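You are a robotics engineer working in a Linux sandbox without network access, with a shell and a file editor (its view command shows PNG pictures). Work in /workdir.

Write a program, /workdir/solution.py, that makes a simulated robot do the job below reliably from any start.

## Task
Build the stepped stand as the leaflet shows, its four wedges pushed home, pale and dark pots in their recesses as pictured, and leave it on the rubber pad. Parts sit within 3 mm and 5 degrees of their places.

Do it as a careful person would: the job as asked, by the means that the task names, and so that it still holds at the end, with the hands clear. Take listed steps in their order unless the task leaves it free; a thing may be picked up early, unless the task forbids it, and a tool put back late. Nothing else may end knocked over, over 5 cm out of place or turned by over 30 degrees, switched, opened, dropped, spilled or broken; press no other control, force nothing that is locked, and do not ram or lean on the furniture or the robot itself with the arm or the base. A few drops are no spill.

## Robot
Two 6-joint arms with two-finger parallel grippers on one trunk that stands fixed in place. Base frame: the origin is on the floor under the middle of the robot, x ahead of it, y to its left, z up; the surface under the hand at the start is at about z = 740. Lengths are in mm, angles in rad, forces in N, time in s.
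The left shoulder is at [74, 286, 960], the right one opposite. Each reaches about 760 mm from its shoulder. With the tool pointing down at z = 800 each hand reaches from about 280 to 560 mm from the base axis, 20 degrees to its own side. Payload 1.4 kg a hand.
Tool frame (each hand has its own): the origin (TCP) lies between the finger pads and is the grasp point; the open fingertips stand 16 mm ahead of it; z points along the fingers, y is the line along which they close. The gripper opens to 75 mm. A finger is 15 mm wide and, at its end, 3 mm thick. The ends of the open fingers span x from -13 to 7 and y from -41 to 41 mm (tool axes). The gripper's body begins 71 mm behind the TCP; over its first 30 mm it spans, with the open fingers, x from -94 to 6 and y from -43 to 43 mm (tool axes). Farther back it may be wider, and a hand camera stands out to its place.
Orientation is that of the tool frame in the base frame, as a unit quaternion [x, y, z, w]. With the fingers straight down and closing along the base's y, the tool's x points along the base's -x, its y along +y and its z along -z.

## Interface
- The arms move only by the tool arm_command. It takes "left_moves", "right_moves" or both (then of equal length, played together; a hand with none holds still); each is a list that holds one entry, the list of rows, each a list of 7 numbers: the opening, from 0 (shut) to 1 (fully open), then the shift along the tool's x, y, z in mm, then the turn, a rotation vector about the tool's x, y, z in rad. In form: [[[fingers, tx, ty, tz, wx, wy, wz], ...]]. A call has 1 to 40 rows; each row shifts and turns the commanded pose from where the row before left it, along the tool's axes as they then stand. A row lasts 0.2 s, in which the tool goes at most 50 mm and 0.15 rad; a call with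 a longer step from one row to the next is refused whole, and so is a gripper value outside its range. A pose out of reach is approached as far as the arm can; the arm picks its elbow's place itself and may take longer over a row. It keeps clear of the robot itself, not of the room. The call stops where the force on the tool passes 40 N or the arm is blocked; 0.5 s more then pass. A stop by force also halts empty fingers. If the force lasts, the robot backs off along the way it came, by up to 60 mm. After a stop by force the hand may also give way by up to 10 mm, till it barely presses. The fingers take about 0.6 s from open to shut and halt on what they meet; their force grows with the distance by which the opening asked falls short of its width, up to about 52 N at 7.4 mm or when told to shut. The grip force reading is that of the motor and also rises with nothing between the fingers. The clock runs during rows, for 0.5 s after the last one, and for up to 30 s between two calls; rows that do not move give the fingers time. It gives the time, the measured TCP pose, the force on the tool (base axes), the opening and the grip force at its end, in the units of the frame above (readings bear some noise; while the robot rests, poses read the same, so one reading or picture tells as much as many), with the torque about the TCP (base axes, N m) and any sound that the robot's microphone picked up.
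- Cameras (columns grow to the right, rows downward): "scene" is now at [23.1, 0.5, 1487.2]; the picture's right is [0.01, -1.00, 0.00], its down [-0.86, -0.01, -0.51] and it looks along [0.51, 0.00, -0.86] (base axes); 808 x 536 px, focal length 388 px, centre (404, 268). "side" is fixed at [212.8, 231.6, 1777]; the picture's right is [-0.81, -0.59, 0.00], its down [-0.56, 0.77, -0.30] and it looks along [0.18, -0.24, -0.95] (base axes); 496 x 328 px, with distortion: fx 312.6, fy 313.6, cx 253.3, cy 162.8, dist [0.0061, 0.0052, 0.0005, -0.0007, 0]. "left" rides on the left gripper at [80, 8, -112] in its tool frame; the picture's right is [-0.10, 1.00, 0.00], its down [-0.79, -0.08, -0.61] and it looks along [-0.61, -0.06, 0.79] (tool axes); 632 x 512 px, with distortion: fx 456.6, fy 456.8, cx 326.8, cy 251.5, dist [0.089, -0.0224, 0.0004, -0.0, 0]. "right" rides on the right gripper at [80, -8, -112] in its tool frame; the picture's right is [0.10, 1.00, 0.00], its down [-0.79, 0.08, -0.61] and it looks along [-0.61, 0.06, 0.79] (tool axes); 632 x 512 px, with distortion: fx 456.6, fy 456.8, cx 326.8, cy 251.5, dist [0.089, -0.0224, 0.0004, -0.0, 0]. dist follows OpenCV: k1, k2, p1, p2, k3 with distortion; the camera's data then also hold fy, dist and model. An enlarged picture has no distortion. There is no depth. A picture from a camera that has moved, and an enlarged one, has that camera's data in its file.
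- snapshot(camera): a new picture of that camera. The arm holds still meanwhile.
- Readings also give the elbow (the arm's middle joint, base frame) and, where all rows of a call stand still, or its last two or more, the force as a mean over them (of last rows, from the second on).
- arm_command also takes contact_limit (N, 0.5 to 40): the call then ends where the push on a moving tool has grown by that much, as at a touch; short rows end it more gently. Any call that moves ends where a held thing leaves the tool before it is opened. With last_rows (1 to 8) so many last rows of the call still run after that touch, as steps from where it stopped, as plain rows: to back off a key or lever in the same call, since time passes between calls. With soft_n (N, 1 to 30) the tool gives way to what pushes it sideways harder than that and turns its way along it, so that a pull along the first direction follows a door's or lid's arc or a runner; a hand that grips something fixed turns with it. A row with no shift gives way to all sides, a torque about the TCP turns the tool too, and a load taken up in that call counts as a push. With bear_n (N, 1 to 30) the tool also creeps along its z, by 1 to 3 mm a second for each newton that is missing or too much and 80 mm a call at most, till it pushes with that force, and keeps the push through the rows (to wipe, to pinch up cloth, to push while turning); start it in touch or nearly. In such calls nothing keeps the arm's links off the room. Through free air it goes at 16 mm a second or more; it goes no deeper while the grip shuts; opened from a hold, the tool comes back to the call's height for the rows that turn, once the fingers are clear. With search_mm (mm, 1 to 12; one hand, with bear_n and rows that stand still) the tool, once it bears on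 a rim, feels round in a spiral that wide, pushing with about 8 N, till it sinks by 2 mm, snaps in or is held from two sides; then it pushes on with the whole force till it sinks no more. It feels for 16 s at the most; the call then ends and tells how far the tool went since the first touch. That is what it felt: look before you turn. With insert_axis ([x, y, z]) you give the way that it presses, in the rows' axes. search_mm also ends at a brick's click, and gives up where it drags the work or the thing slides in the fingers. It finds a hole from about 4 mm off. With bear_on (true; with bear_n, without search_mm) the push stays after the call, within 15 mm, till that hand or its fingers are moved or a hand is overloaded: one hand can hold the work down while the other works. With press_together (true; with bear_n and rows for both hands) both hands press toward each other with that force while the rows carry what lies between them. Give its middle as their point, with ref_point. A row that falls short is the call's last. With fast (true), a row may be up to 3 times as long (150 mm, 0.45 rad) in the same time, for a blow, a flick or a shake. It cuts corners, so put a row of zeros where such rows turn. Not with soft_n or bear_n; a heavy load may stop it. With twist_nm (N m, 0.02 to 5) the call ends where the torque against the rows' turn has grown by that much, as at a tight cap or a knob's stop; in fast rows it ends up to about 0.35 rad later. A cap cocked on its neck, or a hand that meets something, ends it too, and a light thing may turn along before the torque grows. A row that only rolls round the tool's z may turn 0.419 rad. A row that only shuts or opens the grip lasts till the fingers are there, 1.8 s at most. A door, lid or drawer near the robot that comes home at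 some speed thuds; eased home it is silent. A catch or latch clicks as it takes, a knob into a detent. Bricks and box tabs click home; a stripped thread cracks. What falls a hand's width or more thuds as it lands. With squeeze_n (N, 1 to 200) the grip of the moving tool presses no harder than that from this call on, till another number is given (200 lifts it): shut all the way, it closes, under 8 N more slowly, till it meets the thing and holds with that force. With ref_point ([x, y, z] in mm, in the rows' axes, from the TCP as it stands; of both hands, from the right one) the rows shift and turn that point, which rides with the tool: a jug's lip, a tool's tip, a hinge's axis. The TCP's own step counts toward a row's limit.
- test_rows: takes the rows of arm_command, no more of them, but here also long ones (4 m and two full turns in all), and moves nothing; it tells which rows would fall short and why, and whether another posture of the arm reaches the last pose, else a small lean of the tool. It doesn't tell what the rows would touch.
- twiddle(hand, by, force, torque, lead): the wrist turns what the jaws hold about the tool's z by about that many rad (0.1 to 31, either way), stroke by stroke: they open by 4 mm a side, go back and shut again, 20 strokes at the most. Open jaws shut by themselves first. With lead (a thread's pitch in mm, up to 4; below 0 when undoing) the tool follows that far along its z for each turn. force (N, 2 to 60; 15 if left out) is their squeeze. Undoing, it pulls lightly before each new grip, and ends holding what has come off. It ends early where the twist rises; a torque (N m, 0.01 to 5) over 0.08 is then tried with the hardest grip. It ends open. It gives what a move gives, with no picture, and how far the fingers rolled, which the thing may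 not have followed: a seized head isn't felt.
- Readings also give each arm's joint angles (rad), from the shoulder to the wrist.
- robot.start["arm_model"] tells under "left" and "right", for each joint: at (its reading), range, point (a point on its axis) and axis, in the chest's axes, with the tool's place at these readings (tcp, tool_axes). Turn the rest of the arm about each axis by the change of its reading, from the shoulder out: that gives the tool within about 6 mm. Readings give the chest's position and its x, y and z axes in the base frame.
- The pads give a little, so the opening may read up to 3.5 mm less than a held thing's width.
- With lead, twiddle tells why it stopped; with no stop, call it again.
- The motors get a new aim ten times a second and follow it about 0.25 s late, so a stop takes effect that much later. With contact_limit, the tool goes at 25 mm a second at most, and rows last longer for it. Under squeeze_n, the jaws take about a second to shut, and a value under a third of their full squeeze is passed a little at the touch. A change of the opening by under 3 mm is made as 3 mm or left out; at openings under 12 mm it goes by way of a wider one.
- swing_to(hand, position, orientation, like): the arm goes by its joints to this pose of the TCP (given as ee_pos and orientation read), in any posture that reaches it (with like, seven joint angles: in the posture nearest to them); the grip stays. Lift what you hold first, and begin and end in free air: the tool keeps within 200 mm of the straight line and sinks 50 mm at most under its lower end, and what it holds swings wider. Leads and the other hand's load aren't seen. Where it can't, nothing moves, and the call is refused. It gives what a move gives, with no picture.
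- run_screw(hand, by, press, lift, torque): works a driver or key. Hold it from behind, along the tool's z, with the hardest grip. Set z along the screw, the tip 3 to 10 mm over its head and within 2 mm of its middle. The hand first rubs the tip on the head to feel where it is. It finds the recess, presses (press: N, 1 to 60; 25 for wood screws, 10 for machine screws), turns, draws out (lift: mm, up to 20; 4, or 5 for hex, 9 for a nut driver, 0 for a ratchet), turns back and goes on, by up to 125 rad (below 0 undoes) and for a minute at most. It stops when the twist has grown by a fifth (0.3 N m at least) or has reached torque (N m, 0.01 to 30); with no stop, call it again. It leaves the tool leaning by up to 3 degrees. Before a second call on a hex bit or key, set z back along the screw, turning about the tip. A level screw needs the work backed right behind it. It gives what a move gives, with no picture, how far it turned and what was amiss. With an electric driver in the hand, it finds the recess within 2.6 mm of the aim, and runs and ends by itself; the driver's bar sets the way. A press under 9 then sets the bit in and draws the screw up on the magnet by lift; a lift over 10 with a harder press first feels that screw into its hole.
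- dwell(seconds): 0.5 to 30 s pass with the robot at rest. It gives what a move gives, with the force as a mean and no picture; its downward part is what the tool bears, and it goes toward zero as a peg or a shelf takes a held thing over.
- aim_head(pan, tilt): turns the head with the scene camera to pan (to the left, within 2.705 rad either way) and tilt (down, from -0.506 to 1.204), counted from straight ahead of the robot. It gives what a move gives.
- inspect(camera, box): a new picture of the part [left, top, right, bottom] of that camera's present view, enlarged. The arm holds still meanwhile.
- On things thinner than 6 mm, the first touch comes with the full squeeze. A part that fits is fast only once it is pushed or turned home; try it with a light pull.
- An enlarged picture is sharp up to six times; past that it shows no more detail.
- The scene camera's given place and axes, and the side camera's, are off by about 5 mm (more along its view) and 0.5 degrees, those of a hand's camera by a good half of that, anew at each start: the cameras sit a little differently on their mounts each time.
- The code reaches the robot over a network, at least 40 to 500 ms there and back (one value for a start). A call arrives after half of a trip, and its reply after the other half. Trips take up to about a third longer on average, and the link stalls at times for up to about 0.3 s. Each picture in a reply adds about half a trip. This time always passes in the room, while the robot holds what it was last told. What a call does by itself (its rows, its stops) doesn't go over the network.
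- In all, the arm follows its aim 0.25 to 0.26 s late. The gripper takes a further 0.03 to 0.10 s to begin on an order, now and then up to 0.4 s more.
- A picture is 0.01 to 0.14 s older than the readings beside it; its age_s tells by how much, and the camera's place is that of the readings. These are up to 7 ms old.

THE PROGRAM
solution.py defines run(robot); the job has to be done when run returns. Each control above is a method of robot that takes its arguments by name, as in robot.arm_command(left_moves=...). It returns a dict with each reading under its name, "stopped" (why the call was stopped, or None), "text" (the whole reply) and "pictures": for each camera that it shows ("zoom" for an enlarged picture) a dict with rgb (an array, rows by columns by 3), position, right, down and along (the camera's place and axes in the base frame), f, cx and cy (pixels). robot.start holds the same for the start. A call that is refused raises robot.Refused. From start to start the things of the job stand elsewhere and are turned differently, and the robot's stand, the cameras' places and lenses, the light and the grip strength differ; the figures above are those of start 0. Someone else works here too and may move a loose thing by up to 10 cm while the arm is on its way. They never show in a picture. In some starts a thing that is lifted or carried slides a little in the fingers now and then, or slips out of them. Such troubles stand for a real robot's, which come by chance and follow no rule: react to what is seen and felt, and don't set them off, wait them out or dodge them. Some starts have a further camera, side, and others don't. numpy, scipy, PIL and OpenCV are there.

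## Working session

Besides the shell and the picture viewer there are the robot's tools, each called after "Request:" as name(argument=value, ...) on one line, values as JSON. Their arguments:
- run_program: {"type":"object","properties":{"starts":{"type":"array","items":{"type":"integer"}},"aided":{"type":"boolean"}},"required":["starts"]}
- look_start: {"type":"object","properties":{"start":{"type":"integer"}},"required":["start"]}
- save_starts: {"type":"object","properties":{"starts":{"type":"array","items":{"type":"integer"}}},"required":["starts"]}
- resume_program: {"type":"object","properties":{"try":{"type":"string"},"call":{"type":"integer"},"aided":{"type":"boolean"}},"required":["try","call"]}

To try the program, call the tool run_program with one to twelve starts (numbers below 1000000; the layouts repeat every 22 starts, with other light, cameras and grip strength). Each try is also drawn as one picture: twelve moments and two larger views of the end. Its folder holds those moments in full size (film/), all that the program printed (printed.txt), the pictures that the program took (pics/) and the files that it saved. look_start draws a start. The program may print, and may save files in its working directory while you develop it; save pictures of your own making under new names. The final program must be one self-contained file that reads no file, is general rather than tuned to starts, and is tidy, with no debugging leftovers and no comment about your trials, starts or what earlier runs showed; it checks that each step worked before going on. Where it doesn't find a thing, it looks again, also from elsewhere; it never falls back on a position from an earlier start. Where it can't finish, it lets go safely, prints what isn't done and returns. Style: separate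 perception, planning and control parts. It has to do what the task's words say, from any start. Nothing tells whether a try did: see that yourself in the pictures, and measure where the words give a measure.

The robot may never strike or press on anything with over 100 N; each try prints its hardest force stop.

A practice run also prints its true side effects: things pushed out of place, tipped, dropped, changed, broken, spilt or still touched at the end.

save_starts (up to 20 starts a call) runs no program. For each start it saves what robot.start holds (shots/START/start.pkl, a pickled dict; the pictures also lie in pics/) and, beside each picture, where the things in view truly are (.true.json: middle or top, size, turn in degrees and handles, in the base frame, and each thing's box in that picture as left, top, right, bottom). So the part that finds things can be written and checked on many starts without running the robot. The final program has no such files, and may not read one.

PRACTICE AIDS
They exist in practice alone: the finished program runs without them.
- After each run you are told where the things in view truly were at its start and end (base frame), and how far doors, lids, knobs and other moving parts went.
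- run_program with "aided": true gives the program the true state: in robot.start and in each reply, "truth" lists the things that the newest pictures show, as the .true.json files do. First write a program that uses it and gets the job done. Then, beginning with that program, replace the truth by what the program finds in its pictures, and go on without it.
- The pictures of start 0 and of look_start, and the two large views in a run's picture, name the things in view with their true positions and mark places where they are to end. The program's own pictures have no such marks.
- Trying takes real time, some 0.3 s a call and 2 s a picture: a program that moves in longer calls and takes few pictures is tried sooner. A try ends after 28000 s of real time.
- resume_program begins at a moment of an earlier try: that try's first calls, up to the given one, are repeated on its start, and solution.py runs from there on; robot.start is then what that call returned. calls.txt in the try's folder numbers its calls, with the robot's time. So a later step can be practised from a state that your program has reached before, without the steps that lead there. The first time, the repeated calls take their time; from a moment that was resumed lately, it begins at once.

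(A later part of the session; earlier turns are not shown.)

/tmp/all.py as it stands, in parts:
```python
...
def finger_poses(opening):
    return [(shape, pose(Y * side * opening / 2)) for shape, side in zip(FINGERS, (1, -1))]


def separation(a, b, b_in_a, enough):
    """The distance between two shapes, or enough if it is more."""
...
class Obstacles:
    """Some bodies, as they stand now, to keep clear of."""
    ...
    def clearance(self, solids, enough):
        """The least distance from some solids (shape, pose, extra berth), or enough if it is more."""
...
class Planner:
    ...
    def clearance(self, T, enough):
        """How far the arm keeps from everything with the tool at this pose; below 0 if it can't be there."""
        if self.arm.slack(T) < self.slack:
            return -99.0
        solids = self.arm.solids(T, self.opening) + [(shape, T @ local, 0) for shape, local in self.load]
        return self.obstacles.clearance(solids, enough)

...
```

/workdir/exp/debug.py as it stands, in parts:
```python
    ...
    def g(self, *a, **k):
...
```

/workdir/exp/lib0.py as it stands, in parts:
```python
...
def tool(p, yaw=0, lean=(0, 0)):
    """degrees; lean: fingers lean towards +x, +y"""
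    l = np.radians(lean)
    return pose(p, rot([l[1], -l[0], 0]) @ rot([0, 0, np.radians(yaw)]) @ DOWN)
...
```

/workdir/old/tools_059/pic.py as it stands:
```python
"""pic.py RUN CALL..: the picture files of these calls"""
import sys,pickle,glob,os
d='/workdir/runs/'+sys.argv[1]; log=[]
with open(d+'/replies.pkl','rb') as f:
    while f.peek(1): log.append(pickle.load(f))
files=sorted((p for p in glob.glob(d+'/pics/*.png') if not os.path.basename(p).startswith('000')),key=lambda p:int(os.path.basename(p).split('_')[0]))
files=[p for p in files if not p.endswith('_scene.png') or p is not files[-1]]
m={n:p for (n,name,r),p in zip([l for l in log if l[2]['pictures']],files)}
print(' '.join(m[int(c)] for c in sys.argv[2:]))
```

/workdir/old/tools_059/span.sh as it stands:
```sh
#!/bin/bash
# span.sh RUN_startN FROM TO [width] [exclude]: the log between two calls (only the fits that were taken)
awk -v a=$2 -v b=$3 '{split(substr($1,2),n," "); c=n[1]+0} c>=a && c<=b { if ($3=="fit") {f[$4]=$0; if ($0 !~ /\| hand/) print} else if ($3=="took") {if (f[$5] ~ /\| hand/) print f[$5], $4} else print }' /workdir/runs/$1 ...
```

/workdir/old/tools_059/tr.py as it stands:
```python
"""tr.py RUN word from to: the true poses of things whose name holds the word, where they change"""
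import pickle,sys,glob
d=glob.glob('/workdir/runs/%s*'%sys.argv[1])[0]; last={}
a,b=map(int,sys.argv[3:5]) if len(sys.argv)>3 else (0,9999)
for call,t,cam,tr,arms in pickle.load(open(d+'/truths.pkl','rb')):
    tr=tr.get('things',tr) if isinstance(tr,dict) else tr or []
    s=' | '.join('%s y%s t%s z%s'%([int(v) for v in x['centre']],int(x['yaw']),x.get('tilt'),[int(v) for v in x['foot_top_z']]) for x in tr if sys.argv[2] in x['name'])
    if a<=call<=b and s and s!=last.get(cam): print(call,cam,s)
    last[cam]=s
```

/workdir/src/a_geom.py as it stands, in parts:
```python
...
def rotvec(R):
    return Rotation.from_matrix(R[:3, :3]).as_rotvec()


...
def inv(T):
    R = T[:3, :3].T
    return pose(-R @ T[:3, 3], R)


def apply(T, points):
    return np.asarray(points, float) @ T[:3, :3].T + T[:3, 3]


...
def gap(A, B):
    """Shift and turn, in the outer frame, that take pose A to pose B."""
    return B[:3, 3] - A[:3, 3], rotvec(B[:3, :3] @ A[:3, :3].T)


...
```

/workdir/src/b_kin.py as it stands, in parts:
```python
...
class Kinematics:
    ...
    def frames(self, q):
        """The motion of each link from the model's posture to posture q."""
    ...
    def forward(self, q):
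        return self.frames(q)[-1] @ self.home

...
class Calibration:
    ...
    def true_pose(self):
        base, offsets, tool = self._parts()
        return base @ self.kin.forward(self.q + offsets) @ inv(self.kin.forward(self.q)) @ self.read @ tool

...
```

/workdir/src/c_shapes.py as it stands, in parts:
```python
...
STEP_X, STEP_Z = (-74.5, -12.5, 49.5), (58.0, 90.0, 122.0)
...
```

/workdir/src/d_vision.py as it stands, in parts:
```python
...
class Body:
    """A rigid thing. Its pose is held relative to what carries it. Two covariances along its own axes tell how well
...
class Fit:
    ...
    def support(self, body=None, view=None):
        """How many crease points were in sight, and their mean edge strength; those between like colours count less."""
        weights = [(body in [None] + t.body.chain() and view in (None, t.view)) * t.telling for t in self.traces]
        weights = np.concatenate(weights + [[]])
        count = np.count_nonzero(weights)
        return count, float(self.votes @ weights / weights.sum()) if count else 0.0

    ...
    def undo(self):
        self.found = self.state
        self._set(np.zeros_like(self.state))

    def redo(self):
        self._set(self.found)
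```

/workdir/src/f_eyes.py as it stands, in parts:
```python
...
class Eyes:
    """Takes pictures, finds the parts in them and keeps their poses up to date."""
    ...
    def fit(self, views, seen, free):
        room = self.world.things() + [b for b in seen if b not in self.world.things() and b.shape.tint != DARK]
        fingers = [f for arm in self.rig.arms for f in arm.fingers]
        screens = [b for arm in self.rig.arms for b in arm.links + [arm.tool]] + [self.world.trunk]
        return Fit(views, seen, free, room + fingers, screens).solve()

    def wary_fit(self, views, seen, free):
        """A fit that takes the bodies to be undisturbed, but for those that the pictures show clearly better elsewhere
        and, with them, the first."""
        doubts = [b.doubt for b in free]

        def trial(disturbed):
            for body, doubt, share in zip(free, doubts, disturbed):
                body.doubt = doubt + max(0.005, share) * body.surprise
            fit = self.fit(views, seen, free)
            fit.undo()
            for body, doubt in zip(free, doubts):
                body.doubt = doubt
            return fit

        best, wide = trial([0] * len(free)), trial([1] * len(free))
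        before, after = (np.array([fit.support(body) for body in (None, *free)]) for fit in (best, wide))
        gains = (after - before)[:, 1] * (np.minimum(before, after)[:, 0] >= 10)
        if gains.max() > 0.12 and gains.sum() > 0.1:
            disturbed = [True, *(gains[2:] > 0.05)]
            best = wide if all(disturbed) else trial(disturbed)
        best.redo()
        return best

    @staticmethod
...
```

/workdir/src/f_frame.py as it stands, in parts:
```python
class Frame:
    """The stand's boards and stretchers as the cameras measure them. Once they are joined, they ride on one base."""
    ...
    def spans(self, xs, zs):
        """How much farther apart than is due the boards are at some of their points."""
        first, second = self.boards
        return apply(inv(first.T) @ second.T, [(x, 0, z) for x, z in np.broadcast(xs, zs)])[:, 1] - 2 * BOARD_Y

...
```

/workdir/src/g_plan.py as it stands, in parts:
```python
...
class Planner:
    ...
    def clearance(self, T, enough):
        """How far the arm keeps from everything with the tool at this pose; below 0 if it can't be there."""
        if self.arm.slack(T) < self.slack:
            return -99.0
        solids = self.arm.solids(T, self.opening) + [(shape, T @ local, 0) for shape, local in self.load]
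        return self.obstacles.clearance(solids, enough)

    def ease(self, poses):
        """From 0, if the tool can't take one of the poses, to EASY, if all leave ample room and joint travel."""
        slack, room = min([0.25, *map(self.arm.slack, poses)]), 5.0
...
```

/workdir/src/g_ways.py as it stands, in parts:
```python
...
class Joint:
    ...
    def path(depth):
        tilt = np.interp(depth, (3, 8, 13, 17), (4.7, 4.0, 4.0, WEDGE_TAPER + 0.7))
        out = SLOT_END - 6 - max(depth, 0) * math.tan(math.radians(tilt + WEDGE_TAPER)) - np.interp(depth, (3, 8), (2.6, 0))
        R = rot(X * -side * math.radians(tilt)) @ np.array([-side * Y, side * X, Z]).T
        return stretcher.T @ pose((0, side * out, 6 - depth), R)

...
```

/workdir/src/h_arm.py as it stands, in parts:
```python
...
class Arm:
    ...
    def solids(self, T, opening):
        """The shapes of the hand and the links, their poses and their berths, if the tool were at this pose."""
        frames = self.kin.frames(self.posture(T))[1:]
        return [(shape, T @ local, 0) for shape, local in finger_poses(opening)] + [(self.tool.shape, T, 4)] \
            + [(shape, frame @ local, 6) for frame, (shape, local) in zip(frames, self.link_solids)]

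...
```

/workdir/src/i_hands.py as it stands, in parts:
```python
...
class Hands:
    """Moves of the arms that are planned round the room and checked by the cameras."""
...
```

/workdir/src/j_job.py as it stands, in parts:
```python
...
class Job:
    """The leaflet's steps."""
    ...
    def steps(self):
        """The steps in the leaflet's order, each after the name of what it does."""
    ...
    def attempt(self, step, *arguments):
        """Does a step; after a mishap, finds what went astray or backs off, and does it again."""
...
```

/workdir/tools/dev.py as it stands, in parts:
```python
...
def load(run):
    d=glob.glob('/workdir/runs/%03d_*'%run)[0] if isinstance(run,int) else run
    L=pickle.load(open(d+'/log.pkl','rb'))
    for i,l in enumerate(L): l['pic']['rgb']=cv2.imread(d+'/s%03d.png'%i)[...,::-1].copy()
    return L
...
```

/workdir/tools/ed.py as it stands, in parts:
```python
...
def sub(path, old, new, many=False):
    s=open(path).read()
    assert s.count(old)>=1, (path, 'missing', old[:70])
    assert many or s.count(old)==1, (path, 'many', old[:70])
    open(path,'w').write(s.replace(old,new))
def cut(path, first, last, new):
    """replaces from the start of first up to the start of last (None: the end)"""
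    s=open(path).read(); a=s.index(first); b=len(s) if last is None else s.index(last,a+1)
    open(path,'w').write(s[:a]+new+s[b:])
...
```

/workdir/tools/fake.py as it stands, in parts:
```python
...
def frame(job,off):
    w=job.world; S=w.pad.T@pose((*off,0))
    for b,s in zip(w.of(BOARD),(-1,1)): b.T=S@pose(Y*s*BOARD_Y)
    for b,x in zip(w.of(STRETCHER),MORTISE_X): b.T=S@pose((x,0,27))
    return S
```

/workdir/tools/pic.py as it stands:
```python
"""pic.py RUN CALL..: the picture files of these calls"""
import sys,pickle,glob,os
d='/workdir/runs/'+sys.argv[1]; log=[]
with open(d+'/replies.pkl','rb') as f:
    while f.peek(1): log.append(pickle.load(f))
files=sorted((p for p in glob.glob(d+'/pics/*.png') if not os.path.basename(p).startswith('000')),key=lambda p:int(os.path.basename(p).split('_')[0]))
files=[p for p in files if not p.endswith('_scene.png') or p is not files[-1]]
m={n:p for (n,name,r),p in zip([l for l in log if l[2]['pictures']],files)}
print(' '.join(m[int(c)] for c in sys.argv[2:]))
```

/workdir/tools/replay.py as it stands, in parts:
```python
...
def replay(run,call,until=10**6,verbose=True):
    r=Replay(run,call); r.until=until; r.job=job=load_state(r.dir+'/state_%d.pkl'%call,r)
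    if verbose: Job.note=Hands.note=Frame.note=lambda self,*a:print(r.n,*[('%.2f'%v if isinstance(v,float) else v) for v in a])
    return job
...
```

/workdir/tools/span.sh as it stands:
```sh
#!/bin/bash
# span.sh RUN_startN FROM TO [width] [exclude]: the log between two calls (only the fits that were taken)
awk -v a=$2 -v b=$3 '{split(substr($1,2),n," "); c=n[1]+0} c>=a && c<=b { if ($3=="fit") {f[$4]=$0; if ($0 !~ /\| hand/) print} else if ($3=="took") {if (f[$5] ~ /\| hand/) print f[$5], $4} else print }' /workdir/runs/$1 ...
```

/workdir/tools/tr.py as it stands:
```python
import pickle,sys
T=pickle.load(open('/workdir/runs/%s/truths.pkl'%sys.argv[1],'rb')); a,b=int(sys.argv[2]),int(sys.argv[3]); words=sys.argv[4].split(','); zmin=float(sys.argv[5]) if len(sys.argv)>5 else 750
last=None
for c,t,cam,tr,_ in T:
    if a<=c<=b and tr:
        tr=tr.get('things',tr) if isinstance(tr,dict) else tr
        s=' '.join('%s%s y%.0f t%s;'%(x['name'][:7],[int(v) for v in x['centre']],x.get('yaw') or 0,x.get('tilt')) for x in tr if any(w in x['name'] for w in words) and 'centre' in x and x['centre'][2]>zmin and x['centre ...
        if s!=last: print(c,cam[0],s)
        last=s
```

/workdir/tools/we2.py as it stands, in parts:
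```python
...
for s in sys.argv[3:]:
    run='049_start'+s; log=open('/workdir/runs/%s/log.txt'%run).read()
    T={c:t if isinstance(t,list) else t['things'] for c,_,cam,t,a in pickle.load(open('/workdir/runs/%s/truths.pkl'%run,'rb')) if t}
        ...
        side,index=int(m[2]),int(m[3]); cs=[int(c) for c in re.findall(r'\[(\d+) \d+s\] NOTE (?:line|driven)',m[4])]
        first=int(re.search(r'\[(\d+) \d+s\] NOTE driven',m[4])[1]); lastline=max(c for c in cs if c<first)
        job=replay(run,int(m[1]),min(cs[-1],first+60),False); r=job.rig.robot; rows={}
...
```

```bash
cd /workdir && grep "\] NOTE" runs/060_start105/log.txt | awk '{split(substr($1,2),n," "); c=n[1]+0} c>=632 && c<=935' | grep -E "narrow|driven|left|rocked|TROUBLE" | sed 's/  */ /g; s/ [0-9]*s\] NOTE//' | cut -c1-60 | tr '\n' '|' | cut -c1-1800; echo; echo; sed -n 2380,2450p runs/060_start91/log.txt | grep -E "route|chose \(|TROUBLE| r [0-9]+ at" | sed 's/  */ /g; s/\.0,/,/g;s/\.0\]/]/g' | cut -c1-150 | head -24; grep -c . /dev/null; grep -h "NOTE narrow" runs/060_start*/log.txt | sed 's/.*narrow//' | tr '\n' ' '
```

```text
[632 narrow [-0.5 -0.7 -1. ]|[659 driven -0.30 [275.0, -74.0, 819.0] yaw -87.0 tilt 1 z [|[660 rocked 3.18 [-1.8 0.5 0. ]|[665 driven again 7.32 [-0.5 -0.5 0. ] [276.0, -75.0, 814.0]|[683 driven 10.49 [276.0, -75.0, 807.0] yaw -88.0 tilt 0 z [|[688 left shelf True 9.98 [-0.4 -0.7 -0.2] [-0.2 -0.3 -0.3] |[723 driven 5.85 [276.0, -75.0, 807.0] yaw -88.0 tilt 0 z [8|[747 driven -0.11 [276.0, -74.0, 807.0] yaw -88.0 tilt 0 z [|[748 rocked 1.99 [0.7 0.1 0. ]|[752 driven again -0.02 [ 0.7 -1.6 -0. ] [276.0, -74.0, 807.|[753 rocked 1.37 [-0. -0.6 0. ]|[757 driven again -0.01 [ 0.4 -3.2 0. ] [276.0, -74.0, 807.0|[781 driven -0.03 [276.0, -73.0, 807.0] yaw -88.0 tilt 0 z [|[782 rocked 2.00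 [ 0.8 0.6 -0. ]|[786 driven again 0.00 [ 0.9 -1.8 0. ] [276.0, -72.0, 807.0]|[787 rocked 3.11 [0.1 0.9 0. ]|[791 driven again -0.06 [-0.4 -2. 0. ] [276.0, -72.0, 807.0]|[820 driven 9.44 [275.0, -68.0, 807.0] yaw -88.0 tilt 0 z [8|[825 left shelf True 9.57 [-0.2 -1.2 0. ] [-0.3 -0.6 -0.3] [|[858 driven 6.39 [275.0, -68.0, 807.0] yaw -88.0 tilt 0 z [8|[884 driven 0.19 [275.0, -68.0, 807.0] yaw -88.0 tilt 0 z [8|[885 rocked 1.51 [-0. -0.2 0. ]|[889 driven again 0.17 [ 0.4 -1.4 -0. ] [275.0, -68.0, 807.0|[890 rocked 1.61 [2. 0.8 0. ]|[894 driven again 0.09 [-0.2 -1.5 0. ] [275.0, -68.0, 807.0]|[920 driven 0.29 [275.0, -67.0, 807.0] yaw -88.0 tilt 0 z [8|[921 rocked 9.10 [1.1 3.3 0. ]|[926 driven again 10.00 [ 0.3 -1.1 0. ] [276.0, -66.0, 807.0|[931 left shelf True 9.75 [ 0.2 -1. 0.1] [-0.1 -0.1 -0.1] [2|


[1175 1721s] r 4 at [ 197.8 -383.7 791.8] miss [0.4 0.6 1.2] F [-0.6 -0.8 -0.5] o 63.60 stops so far: 2, the hardest at 42 N
[1176 1722s] r 3 at [ 198.5 -384.3 789.3] miss [-0.4 1.2 1.2] F [0.3 0.3 0.4] o 63.60 stops so far: 2, the hardest at 42 N
[1177 1724s] r 3 at [ 197.8 -383.6 790. ] miss [0.4 0.5 0.6] F [ 0.5 -0.6 -0.6] o 63.60 stops so far: 2, the hardest at 42 N
[1178 1725s] r 1 at [ 197.9 -383.4 790.6] miss [ 0.3 0.3 -0. ] F [0.8 0.1 0. ] o 46.00 stops so far: 2, the hardest at 42 N
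[1179 1727s] r 6 at [ 196.5 -381.8 815.5] miss [ 1.4 -1.5 0.1] F [ 0. 0.6 -1.4] o 46.00 stops so far: 2, the hardest at 42 N
[1180 1727s] > route 
[1180 1727s] route [[197, -382, 860], [200, -309, 879], [211, -80, 876]] 0.1s
[1181 1730s] r 22 at [ 198.9 -316.2 874.5] miss [ 12.3 235.9 1.4] F [ 1.7 -1.4 0.7] o 46.00 right hand out of reach, approached as far as the arm can:
[1182 1730s] NOTE TROUBLE the right arm was stopped: out of reach
[1185 1734s] r 2 at [ 199.3 -316.3 874.5] miss [-0. 0.1 -0. ] F [ 0.4 -0.4 -0.6] o 46.00 stops so far: 2, the hardest at 42 N
[1186 1735s] r 3 at [ 199.3 -316.3 874.5] miss [0. 0. 0.] F [-0.2 -1.4 -0.1] o 46.00 stops so far: 2, the hardest at 42 N
[1189 1735s] > route 
[1189 1735s] route [[218, -157, 891], [211, -80, 876]] 0.1s
[1190 1738s] r 16 at [ 201.1 -309.7 875.6] miss [ 10.1 229.4 0.3] F [-2.8 0.3 -2. ] o 46.00 right hand out of reach, approached as far as the arm can:
[1191 1739s] NOTE TROUBLE the right arm was stopped: out of reach
[1194 1742s] r 2 at [ 201.3 -309.3 875.5] miss [0. 0. 0.] F [ 0.6 -0.3 -0.4] o 46.00 stops so far: 2, the hardest at 42 N
[1195 1743s] r 3 at [ 201.3 -309.3 875.5] miss [0. 0. 0.] F [-0.8 -0.7 0.3] o 46.00 stops so far: 2, the hardest at 42 N
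0
 [-0.3 -0.5 -0.6]  [-0.2 -0.1  0.1]  [-0.9 -1.3 -1.7]  [0.1 0.9 1.7]  [-0.6 -0.9 -1.3]  [-0.5 -0.7 -1. ]  [-0.4 -0.4 -0.5]  [-0.4 -0.5 -0.7]  [-1.2 -2.3 -3.4]  [0.4 1.1 1.8]  [-0.5 -0.7 -0.9] 
```

```bash
cd /workdir && grep "\] NOTE" runs/060_start91/log.txt | awk '{split(substr($1,2),n," "); c=n[1]+0} c>=456 && c<=750' | grep -E "driven|left|rocked|TROUBLE|line" | sed 's/  */ /g; s/ [0-9]*s\] NOTE//; s/\[ /[/g; s/-\?0\. \?\]/]/' | cut -c1-42 | tr '\n' '|' | cut -c1-2600; echo; grep -E "stopped in row" runs/060_start91/log.txt | cut -c1-200 | sed 's/  */ /g' | head -3
```

```text
[483 line [1.6 -0.6 ] -6.26|[486 line [1.6 -0.6 ] -6.18|[489 line [1.6 -0.6 ] -6.06|[492 line [1.7 -0.7 ] -6.43|[495 line [1.8 -0.5 ] -6.34|[498 line [2. -0.3 ] -6.30|[506 driven -6.40 [242.0, -224.0, 778.0] y|[507 rocked -6.23 [3.3 0.7 ]|[517 driven again -6.27 [4.6 -1. ] [242.0,|[518 rocked -6.41 [5.4 -0.5 ]|[528 driven again -6.21 [6. -1.4 ] [243.0,|[535 line [5.9 -2. ] -6.22|[538 line [6. -2.1 ] -6.10|[541 line [6. -2.2 ] -6.10|[544 line [6. -2.1 ] -6.09|[547 line [6. -2.2 ] -6.12|[550 line [6. -2.4 ] -6.06|[559 driven -6.03 [244.0, -222.0, 779.0] y|[560 rocked -6.01 [6. -1.4 ]|[570 driven again -5.97 [6.3 -1.2 ] [244.0|[571 rocked -5.75 [6.1 -0.9 ]|[581 driven again -6.14 [1.9 -1.9 ] [245.0|[586 line [1.1 -2.8 ] -5.79|[589 line [1.1 -2.3 ] -5.81|[592 line [1.2 -2.1 ] -5.82|[595 line [1.3 -2. ] -5.83|[598 line [1.4 -2. ] -5.82|[601 line [1.6 -1.8 ] -5.74|[610 driven -5.59 [245.0, -220.0, 779.0] y|[611 rocked -5.91 [3.8 1.3 ]|[621 driven again -5.86 [4.8 -0.4 ] [246.0|[622 rocked -5.76 [5.2 -0.1 ]|[632 driven again -5.63 [1.3 -1.7 ] [247.0|[636 line [2.4 -2.3 ] -5.15|[639 line [2.5 -2.1 ] -5.15|[642 line [2.6 -1.8 ] -5.27|[645 line [2.7 -1.7 ] -5.32|[648 line [2.7 -1.2 ] -5.40|[651 line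 [2.9 -0.8 ] -5.45|[660 driven -5.64 [247.0, -218.0, 779.0] y|[661 rocked -5.65 [3.7 0.5 ]|[671 driven again -5.69 [3.8 1.3 ] [248.0,|[672 rocked -5.42 [4.4 1. ]|[682 driven again -5.68 [4.8 1.8 ] [249.0,|[687 TROUBLE the wedge does not go into it|[708 line [1.2 0.5 ] -1.58|[711 line [1.4 0.4 ] -1.52|[714 line [-0.1 0.3 ] -1.15|[725 driven 9.64 [249.0, -217.0, 778.0] ya|[735 driven 17.90 [0.3 -0.5 ] [249.0, -219|[744 driven 19.18 [0.3 -0.6 ] [249.0, -218|[749 left wedge True 19.18 [0.1 -0. -0.7] |

[578 848s] r 5 at [ 368.8 -211. 824.4] miss [ -3.2 0.8 -10.7] F [ 0.3 -0.2 1.2] o 5.90 stops so far: 1, the hardest at 40 N stopped in row 5 (right hand): the force on the tool passed its limit
[629 930s] r 5 at [ 367.9 -202.8 825. ] miss [ -0.7 -0.9 -11.3] F [-0.7 -0.7 0.4] o 6.10 stops so far: 2, the hardest at 42 N stopped in row 3 (right hand): the force on the tool passed its limit
```

```bash
cd /workdir && N=200 tools/span.sh 060_start91 456 486 150 "> (route|choose)|took|route|^\[[0-9]+ [0-9]+s\] >|fit " | head -24; python3 tools/pic.py 060_start91 497 498; python3 tools/tr.py 060_start91 480 500 "stepped,wedge,stretcher" | cut -c1-250 | head -3
```

```text
[456] watch [299.9 -120.4 744 ] [0 0 2.3] [-0 -86.6 0.1] [-0.4 0 -1 ] 0.87 [-0.2 86.9 0.1] [0.1 0 0.2] 0.83
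[456] gape 2.50
[456] gape 2.50
[456] chose (array([0., 0., 30]), 'lean 2', 'merit -1.8') 0.0s
[457] r 13 at [462.8 -427.1 836.5] miss [1.8 1.4 -0.2] F [-1.4 -0.2 0 ] o 18.90
[459] r 5 at [465.1 -424.8 807.4] miss [-0.2 -1.6 -0.1] F [0.7 0.3 0.8] o 18.90
[460] r 3 at [464.4 -428.6 806.6] miss [0.5 2.2 0.6] F [0.8 0.3 0.8] o 18.90
[461] r 3 at [463.5 -427.8 805.4] miss [1.4 1.3 1.8] F [0.2 -0.5 0.2] o 18.90
[462] r 3 at [464.8 -424.9 806 ] miss [0 -1.5 1.2] F [0.8 -1.3 -0.4] o 18.90
[464] r 4 at [466.6 -424.5 795.4] miss [-1.7 -2 -1.7] F [-2.7 0.5 0.4] o 18.90
[465] r 3 at [465.7 -427.6 793.9] miss [-0.8 1.1 -0.2] F [-0.1 -0.2 0.1] o 18.90
[466] r 3 at [464.9 -428.8 790.6] miss [0 2.3 0.6] F [0.4 -0.1 0.2] o 18.90
[467] r 3 at [462.7 -424.9 787.6] miss [2.2 -1.6 3.6] F [0.8 -0.4 0.1] o 18.90
[468] r 3 at [464.4 -424.2 790.4] miss [0.5 -2.3 0.8] F [0.3 0.6 0 ] o 18.90
[469] r 3 at [464.7 -426.9 791.8] miss [0.2 0.3 -0.6] F [0 0.5 -0.5] o 18.90
[470] r 1 at [464.5 -426.9 791.3] miss [0.4 0.3 -0.1] F [-0.5 0.2 -0.7] o 5.90
[471] r 6 at [463.5 -428.1 815.8] miss [0.9 1.3 0.4] F [1.1 -0.4 -0.9] o 5.90
[473] r 28 at [363.5 -228.7 938.6] miss [-0.9 1.8 -1.3] F [1.5 0 -0.6] o 5.90
[476] r 11 at [363.5 -227 833.3] miss [-1.3 0.3 -1.9] F [-0.1 -0.8 0.7] o 5.90
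[479] r 4 at [363.4 -220.7 823.8] miss [-1.3 0.7 -1.4] F [0.7 -0.2 0.2] o 5.90
[480] r 3 at [363.4 -220 823.6] miss [-1.3 -0 -1.3] F [-0.2 0 2.5] o 5.90
[481] r 8 at [363.2 -220 823.3] miss [-1 -0 -4.7] F [-0.2 -0.9 5.9] o 5.90
[483] line [1.6 -0.6 0 ] -6.26
[484] r 8 at [363.9 -220.6 823.6] miss [-1.5 0.5 -4.9] F [0.1 -2.2 6.9] o 5.90
/workdir/runs/060_start91/pics/545_right.png /workdir/runs/060_start91/pics/546_zoom.png
482 r stepped[305,-208,847] y2 t89; stepped[297,-35,847] y3 t90; tenoned[360,-120,773] y-87 t0; tenoned[237,-125,772] y-87 t0; wedge[242,-224,779] y92 t5; wedge[232,-25,777] y-87 t6; wedge[367,-221,798] y-88 t5; wedge[470,-461,765] y0 t0;
485 r stepped[305,-208,847] y2 t89; stepped[297,-36,847] y3 t90; tenoned[360,-120,773] y-87 t0; tenoned[237,-125,772] y-87 t0; wedge[242,-224,779] y92 t5; wedge[232,-25,777] y-87 t6; wedge[367,-221,798] y-88 t5; wedge[470,-461,765] y0 t0;
488 r stepped[305,-207,847] y2 t89; stepped[297,-36,847] y3 t90; tenoned[360,-120,773] y-87 t0; tenoned[237,-125,772] y-87 t0; wedge[242,-224,779] y92 t5; wedge[232,-25,777] y-87 t6; wedge[367,-220,798] y-88 t5; wedge[470,-461,765] y0 t0;
```

```bash
cd /workdir && grep -E "^\[(458|463|472|475|478|483) .*(fit|took)" runs/060_start91/log.txt | sed 's/  */ /g; s/; stand.*//; s/ [0-9]*s\]/]/; s/\[ /[/g; s/0\. /0 /g' | cut -c1-175;  grep -E "^\[(697|700|703|708) .*(fit|took)" runs/060_start91/log.txt | sed 's/  */ /g; s/; stand.*//; s/ [0-9]*s\]/]/; s/\[ /[/g; s/0\. /0 /g' | cut -c1-175
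```

```text
[458] fit 251 0.2s 532/0.81 | hand 0/0.00 d[-0.8 0.4 1.8] [-0.2 -0.4 0.1]; wedge 71/0.90 d[0 -1.1 0 ] [-2.2 -0.2 0.1]
[458] fit 252 0.2s 532/0.81 | hand 0/0.00 d[-0.5 0.3 2.1] [-0.2 -0.6 0.1]; wedge 71/0.91 d[0.2 -1.2 0.1] [-2.4 -0.2 0.3]
[458] took calm 251
[463] fit 253 0.2s 511/0.78 | hand 0/0.00 d[-0.4 0.7 0.6] [0.1 -0.2 0 ]; wedge 72/0.84 d[0.5 -0.3 0 ] [-0.6 -0.6 0.9]
[463] fit 254 0.2s 511/0.79 | hand 0/0.00 d[-0.4 0.7 0.8] [0.1 -0.3 0 ]; wedge 72/0.84 d[1. -0.6 0 ] [-1. -1.2 1.6]
[463] took calm 253
[472] fit 255 0.2s 543/0.80 | hand 59/0.82 d[-0.5 0.6 0.5] [0 -0.3 0 ]; wedge 59/0.82 d[-0.2 0.4 -0.4] [-0 0 -0.4]
[472] fit 256 0.2s 542/0.80 | hand 59/0.82 d[-0.4 0.6 0.7] [0 -0.5 0 ]; wedge 59/0.82 d[-0.3 0.4 -0.5] [-0 0 -0.4]
[472] took calm 255
[475] fit 257 0.7s 1114/0.83 1047/0.83 | hand 147/0.65 d[-2. -1.2 0.4] [0.3 -0.8 0.1]; wedge 147/0.65 d[-0.4 -0.1 -0.2] [-0 0.2 -0.4]
[475] fit 258 0.7s 1120/0.84 1043/0.86 | hand 156/0.74 d[-1.9 -1.2 0.1] [0.3 -0.8 0.1]; wedge 156/0.74 d[0.3 -0.2 6. ] [0.4 -0.2 1.5]
[475] fit 259 0.7s 1124/0.82 1041/0.85 | hand 158/0.73 d[-1.9 -1.2 0.5] [0.3 -0.8 0.1]; wedge 158/0.73 d[0.3 -0.2 6. ] [0.5 -0.2 1.6]
[475] took WIDE 259
[478] fit 260 0.5s 344/0.79 725/0.86 | hand 6/0.98 d[-0.7 0.1 0.4] [0.2 -0.4 -0 ]; wedge 6/0.98 d[0.2 0 0.3] [0 -0 0.]
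[478] fit 261 0.5s 340/0.81 725/0.85 | hand 6/0.98 d[-0.6 0 0.3] [0.3 -0.4 -0 ]; wedge 6/0.98 d[0 0 0.1] [0 0.8 0 ]
[478] took calm 260
[483] fit 262 0.5s 304/0.76 747/0.85 | hand 0/0.00 d[-0.7 0.4 -0.4] [0.1 -0.1 0.1]; wedge 0/0.00 d[0 0 0.] [0 0 0.]
[483] fit 263 0.5s 278/0.79 733/0.85 | hand 0/0.00 d[-0.5 0.8 -0.4] [0.4 -0.1 0.2]; wedge 0/0.00 d[0 0 0.] [0 0 0.]
[483] took calm 262
[708] fit 357 0.4s 343/0.81 681/0.85 | hand 0/0.00 d[0.2 -0.3 0.6] [0.2 0 -0.1]; wedge 0/0.00 d[0 0 0.] [0 0 0.]
[708] fit 358 0.5s 369/0.84 689/0.86 | hand 0/0.00 d[0.3 -0.4 0.5] [0.2 0 -0.1]; wedge 0/0.00 d[0 0 -0.] [0 0 0.]
[708] took calm 357
```

```bash
cd /workdir/runs/060_start91 && python3 - <<'E'
import cv2,numpy as np
ims=[]
for n in (257,259):
    a=cv2.imread('f%03d_0.jpg'%n); b=cv2.imread('f%03d_1.jpg'%n)
    ims.append(np.hstack([cv2.resize(a[190:400,230:430],None,fx=2,fy=2), cv2.resize(b,(633,420))]))
cv2.imwrite('/workdir/pics/v.png',np.vstack(ims))
E
grep -E "^\[(69[4-9]|70[0-7]) .*(fit|took)" log.txt | sed 's/  */ /g; s/; stand.*//; s/ [0-9]*s\]/]/; s/\[ /[/g; s/0\. /0 /g' | cut -c1-175 | grep -E "wedge|took"
```

```text
[699] fit 352 0.6s 937/0.80 781/0.85 | hand 139/0.75 d[1.4 -1.7 0.8] [-0 -0.2 -0.4]; wedge 139/0.75 d[-2. -0 -2.7] [0.3 2.4 0.8]
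[699] fit 353 0.6s 940/0.83 793/0.85 | hand 124/0.73 d[1.4 -1.8 0.7] [-0 -0.2 -0.4]; wedge 124/0.73 d[-1. 0.7 -1.1] [1.4 1. -0.1]
[699] took calm 352
[702] fit 354 0.5s 475/0.80 692/0.85 | hand 27/0.69 d[0.2 -0.3 -0 ] [-0.2 -0.1 -0.2]; wedge 27/0.69 d[0.3 -0 -0.3] [-0 -0.1 0.2]
[702] fit 355 0.5s 481/0.82 708/0.86 | hand 23/0.85 d[0.4 -0.5 -0.4] [-0.2 -0.1 -0.2]; wedge 23/0.85 d[0.7 0.2 -1.7] [0.6 -0.1 -1. ]
[702] fit 356 0.5s 469/0.80 689/0.85 | hand 23/0.88 d[0.2 -0.3 -0 ] [-0.2 -0.1 -0.2]; wedge 23/0.88 d[0.4 -0.1 -1.9] [-0.1 0.4 -0.3]
[702] took WIDE 356
```

View /workdir/pics/v.png

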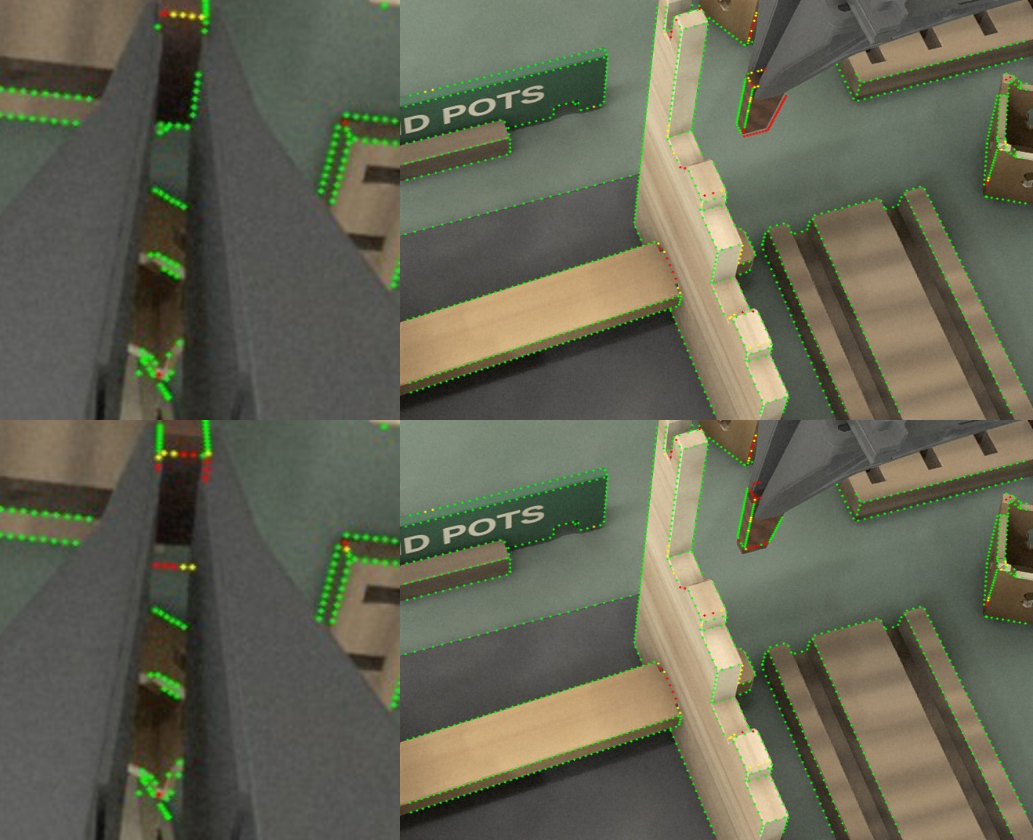

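```bash
cd /workdir/tools && cat > t91.py <<'E'
from replay import *
import re
M=pickle.load(open('/workdir/runs/060_start91/moves.pkl','rb'))
sts=sorted(int(re.findall(r'\d+',os.path.basename(p))[0]) for p in glob.glob('/workdir/runs/060_start91/state_*.pkl'))
job=replay('060_start91',[s for s in sts if s<1181][-1],verbose=False); arm=job.right
for m in M:
    if m['n'] in (1179,1181,1190,1199,1200,1208,1209,1210) and m['side']=='right':
        T=arm.calibration.true_pose() ; T=arm.kin.forward(m['q']); fr=arm.kin.frames(m['q'])[1:]
        links=[Body('l',s,f@l) for f,(s,l) in zip(fr,arm.link_solids)]
        hand=[(arm.tool.shape,T,0)]+[(s,T@l,0) for s,l in finger_poses(46)]
        print(m['n'],T[:3,3].round(),T[:3,2].round(2),T[:3,0].round(2),m['q'].round(2),'trunk %.0f'%Obstacles([job.world.trunk]).clearance(hand,99),'upper %.0f'%Obstacles(links[:1]).clearance(hand,99), 'wrist-upper %.0f'%Obstacles(links[:1]).clearance([(links[2].shape,links[2].T,0)],99))
for run in sorted(glob.glob('/workdir/runs/060_*')):
    L=open(run+'/log.txt').read().split('\n'); out=[]
    marks=[(int(re.match(r'\[(\d+)',l).group(1)),int(l.split()[4])) for l in L if 'STATE shelf' in l]
    end=[int(re.match(r'\[(\d+)',l).group(1)) for l in L if 'STATE sign' in l]+[10**6]
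    for (c,level),c2 in zip(marks,[m[0] for m in marks[1:]]+end[:1]):
        j=replay(os.path.basename(run),c,verbose=False)
        dr=[l.split()[4][:4] for l in L if 'NOTE driven' in l and 'again' not in l and c<int(re.match(r'\[(\d+)',l).group(1))<=c2]
        out.append('%.1f(%.1f,%.1f) %s'%(j.frame.spans(STEP_X[level],[STEP_Z[level]+5])[0],*[np.degrees(rotvec(b.local))[0] for b in j.frame.boards],'/'.join(dr[:5])))
    print(run[-3:],' | '.join(out))
E
python3 t91.py
```

```text
1179 [ 199. -381.  818.] [-0.1 -0.  -1. ] [-1.  -0.1  0.1] [-0.3  0.1  2.5  0.7  1.6 -0.5] trunk 32 upper 27 wrist-upper 99
1181 [ 201. -319.  876.] [-0.1 -0.1 -1. ] [-1.  -0.2  0.1] [ 0.  -0.2  2.4  1.   1.6 -0.2] trunk 33 upper -3 wrist-upper 96
1190 [ 204. -312.  877.] [-0.1 -0.1 -1. ] [-1.  -0.2  0.1] [ 0.  -0.2  2.4  1.   1.6 -0.2] trunk 35 upper -2 wrist-upper 98
1199 [ 207. -304.  879.] [-0.1 -0.1 -1. ] [-1.  -0.3  0.1] [ 0.1 -0.2  2.4  1.   1.6 -0.2] trunk 35 upper 0 wrist-upper 99
1208 [215. -88. 878.] [-0.1 -0.  -1. ] [-1.  -0.2  0.1] [0.8 0.3 2.  1.  1.5 0.6] trunk 47 upper 76 wrist-upper 99
1210 [219. -87. 870.] [-0.1 -0.  -1. ] [-1.  -0.2  0.1] [0.8 0.3 1.9 1.  1.5 0.6] trunk 48 upper 75 wrist-upper 99
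100 0.0(-0.2,-0.4) 0.70/9.44 | -1.0(-0.5,-0.2) 6.07/10.0 | -1.3(-0.6,-0.4) 9.44/9.86
101 1.0(-0.3,-0.9) -0.0/9.90 | -0.6(-0.7,-0.0) -1.8/9.83 | -1.6(-0.9,0.1) -0.1/0.18
102 0.6(-0.3,-0.8) 6.83/9.70 | 0.1(0.3,0.0) 7.14/-0.4 | -0.5(0.2,0.6) -1.1/9.40
103 -0.5(-0.1,-0.3) 0.76/10.3 | -1.2(-0.6,0.1) 0.91/0.12/0.31/0.35/0.07
104 
105 -0.4(-0.3,-0.9) -0.3/10.4 | -1.6(-1.1,0.1) 5.85/-0.1/-0.0/9.44 | -3.0(-3.4,-2.1) 6.39/0.19/0.29
106 
107 -0.4(-0.3,-0.4) 5.63/10.2 | -0.0(-0.2,-0.2) 6.88/9.94 | -0.3(-0.2,-0.1) 6.42/9.74
t89 -1.5(-0.4,-0.3) 7.43/9.88 | -0.6(-0.3,-0.3) 1.05/9.81 | -0.9(-0.4,-0.2) 0.35/0.23/0.19/9.83
t91 -1.2(-1.6,0.0) 6.83/10.6 | -0.3(0.0,-0.1) 0.02/9.88 | -0.6(-0.4,0.3) 8.56/9.94
t92 -1.5(-0.1,0.1) 6.62/10.3 | -0.6(-0.2,-0.1) 5.01/10.3 | -0.7(-0.1,-0.0) 7.52/10.1
t99 
```

```bash
cd /workdir && cp -r src old/src_060b && python3 - <<'E'
exec(open('/workdir/tools/ed.py').read())
# wary fit
cut(F, "        best, wide = trial([0] * len(free))", "        best.redo()\n        return best\n", '''        def gains(fit, view=None):
            before, after = (np.array([f.support(body, view) for body in (None, *free)]) for f in (calm, fit))
            return (after - before)[:, 1] * (np.minimum(before, after)[:, 0] >= 10)

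        def unharmed(fit):
            return np.min([gains(fit, view) for view in views], 0)[2:] > -0.1

        calm, wide = trial([0] * len(free)), trial([1] * len(free))
        best, better = calm, gains(wide)
        if better.max() > 0.12 and better.sum() > 0.1:
            disturbed = (better[2:] > 0.05) & unharmed(wide)
            best = wide if disturbed.all() else trial([1, *disturbed])
            while not unharmed(best)[disturbed].all():
                disturbed &= unharmed(best)
                best = trial([1, *disturbed])
        best.redo()
        return best
''')
sub(F, '''but for those that the pictures show clearly better elsewhere
        and, with them, the first."""''', '''but for those that the pictures show clearly better elsewhere,
        none of them worse, and, with those, the first."""''')
# self collision
sub(G, '''        solids = self.arm.solids(T, self.opening) + [(shape, T @ local, 0) for shape, local in self.load]
        return self.obstacles.clearance(solids, enough)
''', '''        solids = self.arm.solids(T, self.opening)
        upper_arm, upper_pose, berth = solids[-3]
        enough = separation(upper_arm, self.arm.tool.shape, inv(upper_pose) @ T, enough + berth) - berth
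        return self.obstacles.clearance(solids + [(shape, T @ local, 0) for shape, local in self.load], enough)
''')
E
cat tools/ed.py; sed -n 1,84p src/a_geom.py | grep -n "def " 
```

```text
K,C,V,E_,F,G,H,I,J=['/workdir/src/'+n+'.py' for n in 'b_kin c_shapes d_vision e_find f_eyes g_plan h_arm i_hands j_job'.split()]
def sub(path, old, new, many=False):
    s=open(path).read()
    assert s.count(old)>=1, (path, 'missing', old[:70])
    assert many or s.count(old)==1, (path, 'many', old[:70])
    open(path,'w').write(s.replace(old,new))
def cut(path, first, last, new):
    """replaces from the start of first up to the start of last (None: the end)"""
    s=open(path).read(); a=s.index(first); b=len(s) if last is None else s.index(last,a+1)
    open(path,'w').write(s[:a]+new+s[b:])
A_,FR,W,S=['/workdir/src/'+n+'.py' for n in 'a_geom f_frame g_ways i_scout'.split()]
27:def unit(v):
32:def skew(v):
36:def rot(v):
41:def rotvec(R):
45:def pose(p=(0, 0, 0), R=None):
53:def inv(T):
58:def apply(T, points):
62:def shifted(T, d):
67:def turned(T, w, about):
73:def gap(A, B):
78:def between(A, B, s):
83:def yaw_of(T):
```

```bash
cd /workdir && python3 - <<'E'
exec(open('/workdir/tools/ed.py').read())
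sub(F, "        best.redo()\n        return best\n        best.redo()\n        return best\n", "        best.redo()\n        return best\n")
E
cd tools && cat > wf.py <<'E'
"""Replays a batch with the old wary rule and lists where the new one decides otherwise."""
from replay import *
import re
_new=Eyes.wary_fit
OUT=[]
def both(self,views,seen,free):
    doubts=[b.doubt for b in free]; cache={}
    def trial(d):
        key=tuple(bool(x) for x in d)
        if key not in cache:
            for b,db,s in zip(free,doubts,d): b.doubt=db+max(0.005,s)*b.surprise
            f=self.fit(views,seen,free); f.Ts=[b.T for b in free]; f.undo(); cache[key]=f
            for b,db in zip(free,doubts): b.doubt=db
        return cache[key]
    calm,wide=trial([0]*len(free)),trial([1]*len(free))
    def gains(fit,view=None):
        before,after=(np.array([f.support(b,view) for b in (None,*free)]) for f in (calm,fit))
        return (after-before)[:,1]*(np.minimum(before,after)[:,0]>=10)
    un=lambda fit:np.min([gains(fit,v) for v in views],0)[2:]>-0.1
    old=new=calm; g=gains(wide)
    if g.max()>0.12 and g.sum()>0.1:
        old=trial([1,*(g[2:]>0.05)]); d=(g[2:]>0.05)&un(wide); new=trial([1,*d])
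        while not un(new)[d].all(): d&=un(new); new=trial([1,*d])
        N[0]+=1
    if old is not new:
        n=self.rig.robot.n; tr=TR.get(n) or TR.get(n-1) or []
        for i,b in enumerate(free):
            if i and b.shape is not None and np.linalg.norm(apply(old.Ts[i]-new.Ts[i],b.shape.corners),axis=1).max()>2.0:
                mids=[apply(f.Ts[i],b.shape.middle) for f in (old,new)]
                off=OFF[0]
                c=min((np.array(x['centre'],float) for x in tr if 'centre' in x),key=lambda c:np.linalg.norm(c+off-mids[0]),default=np.zeros(3))+off
                print(RUN[-4:],n,b.name,'held' if b.parent and b.parent.name=='hand' else '','old',(mids[0]-c).round(1),'new',(mids[1]-c).round(1),'turn %.1f'%np.degrees(np.linalg.norm(gap(old.Ts[i],new.Ts[i])[1])),[' '.join('%.2f'%f.support(b,v)[1] for v in views) for f in (calm,old,new)],flush=True)
    old.redo(); return old
Eyes.wary_fit=both; N=[0]; OFF=[np.zeros(3)]
Job.note=Hands.note=Frame.note=lambda *a:None
for RUN in sys.argv[1:]:
    TR={c:(t.get('things',t) if isinstance(t,dict) else t) for c,_,_,t,_ in pickle.load(open('/workdir/runs/%s/truths.pkl'%RUN,'rb')) if t}
    L=open('/workdir/runs/%s/log.txt'%RUN).read().split('\n')
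    marks=[(int(re.match(r'\[(\d+)',l).group(1)),int(l.split()[-1])) for l in L if ' STATE ' in l]
    for (c,k),(c2,_) in zip(marks,marks[1:]):
        if k<3: continue
        job=replay(RUN,c,c2,False)
        pad=[x for t in TR.values() for x in t if 'pad' in x['name'] and 'centre' in x]
        OFF[0]=np.r_[job.world.pad.T[:2,3]-pad[0]['centre'][:2],0] if pad else np.zeros(3)
        try: job.attempt(*job.steps()[k][1:])
        except Exception as e: pass
    print(RUN,'wide',N[0],flush=True); N[0]=0
E
(timeout 1500 python3 wf.py 060_start91 060_start104 060_start101 060_start89 > /tmp/wf1.txt 2>&1 &) ; echo started
```

```text
started
```

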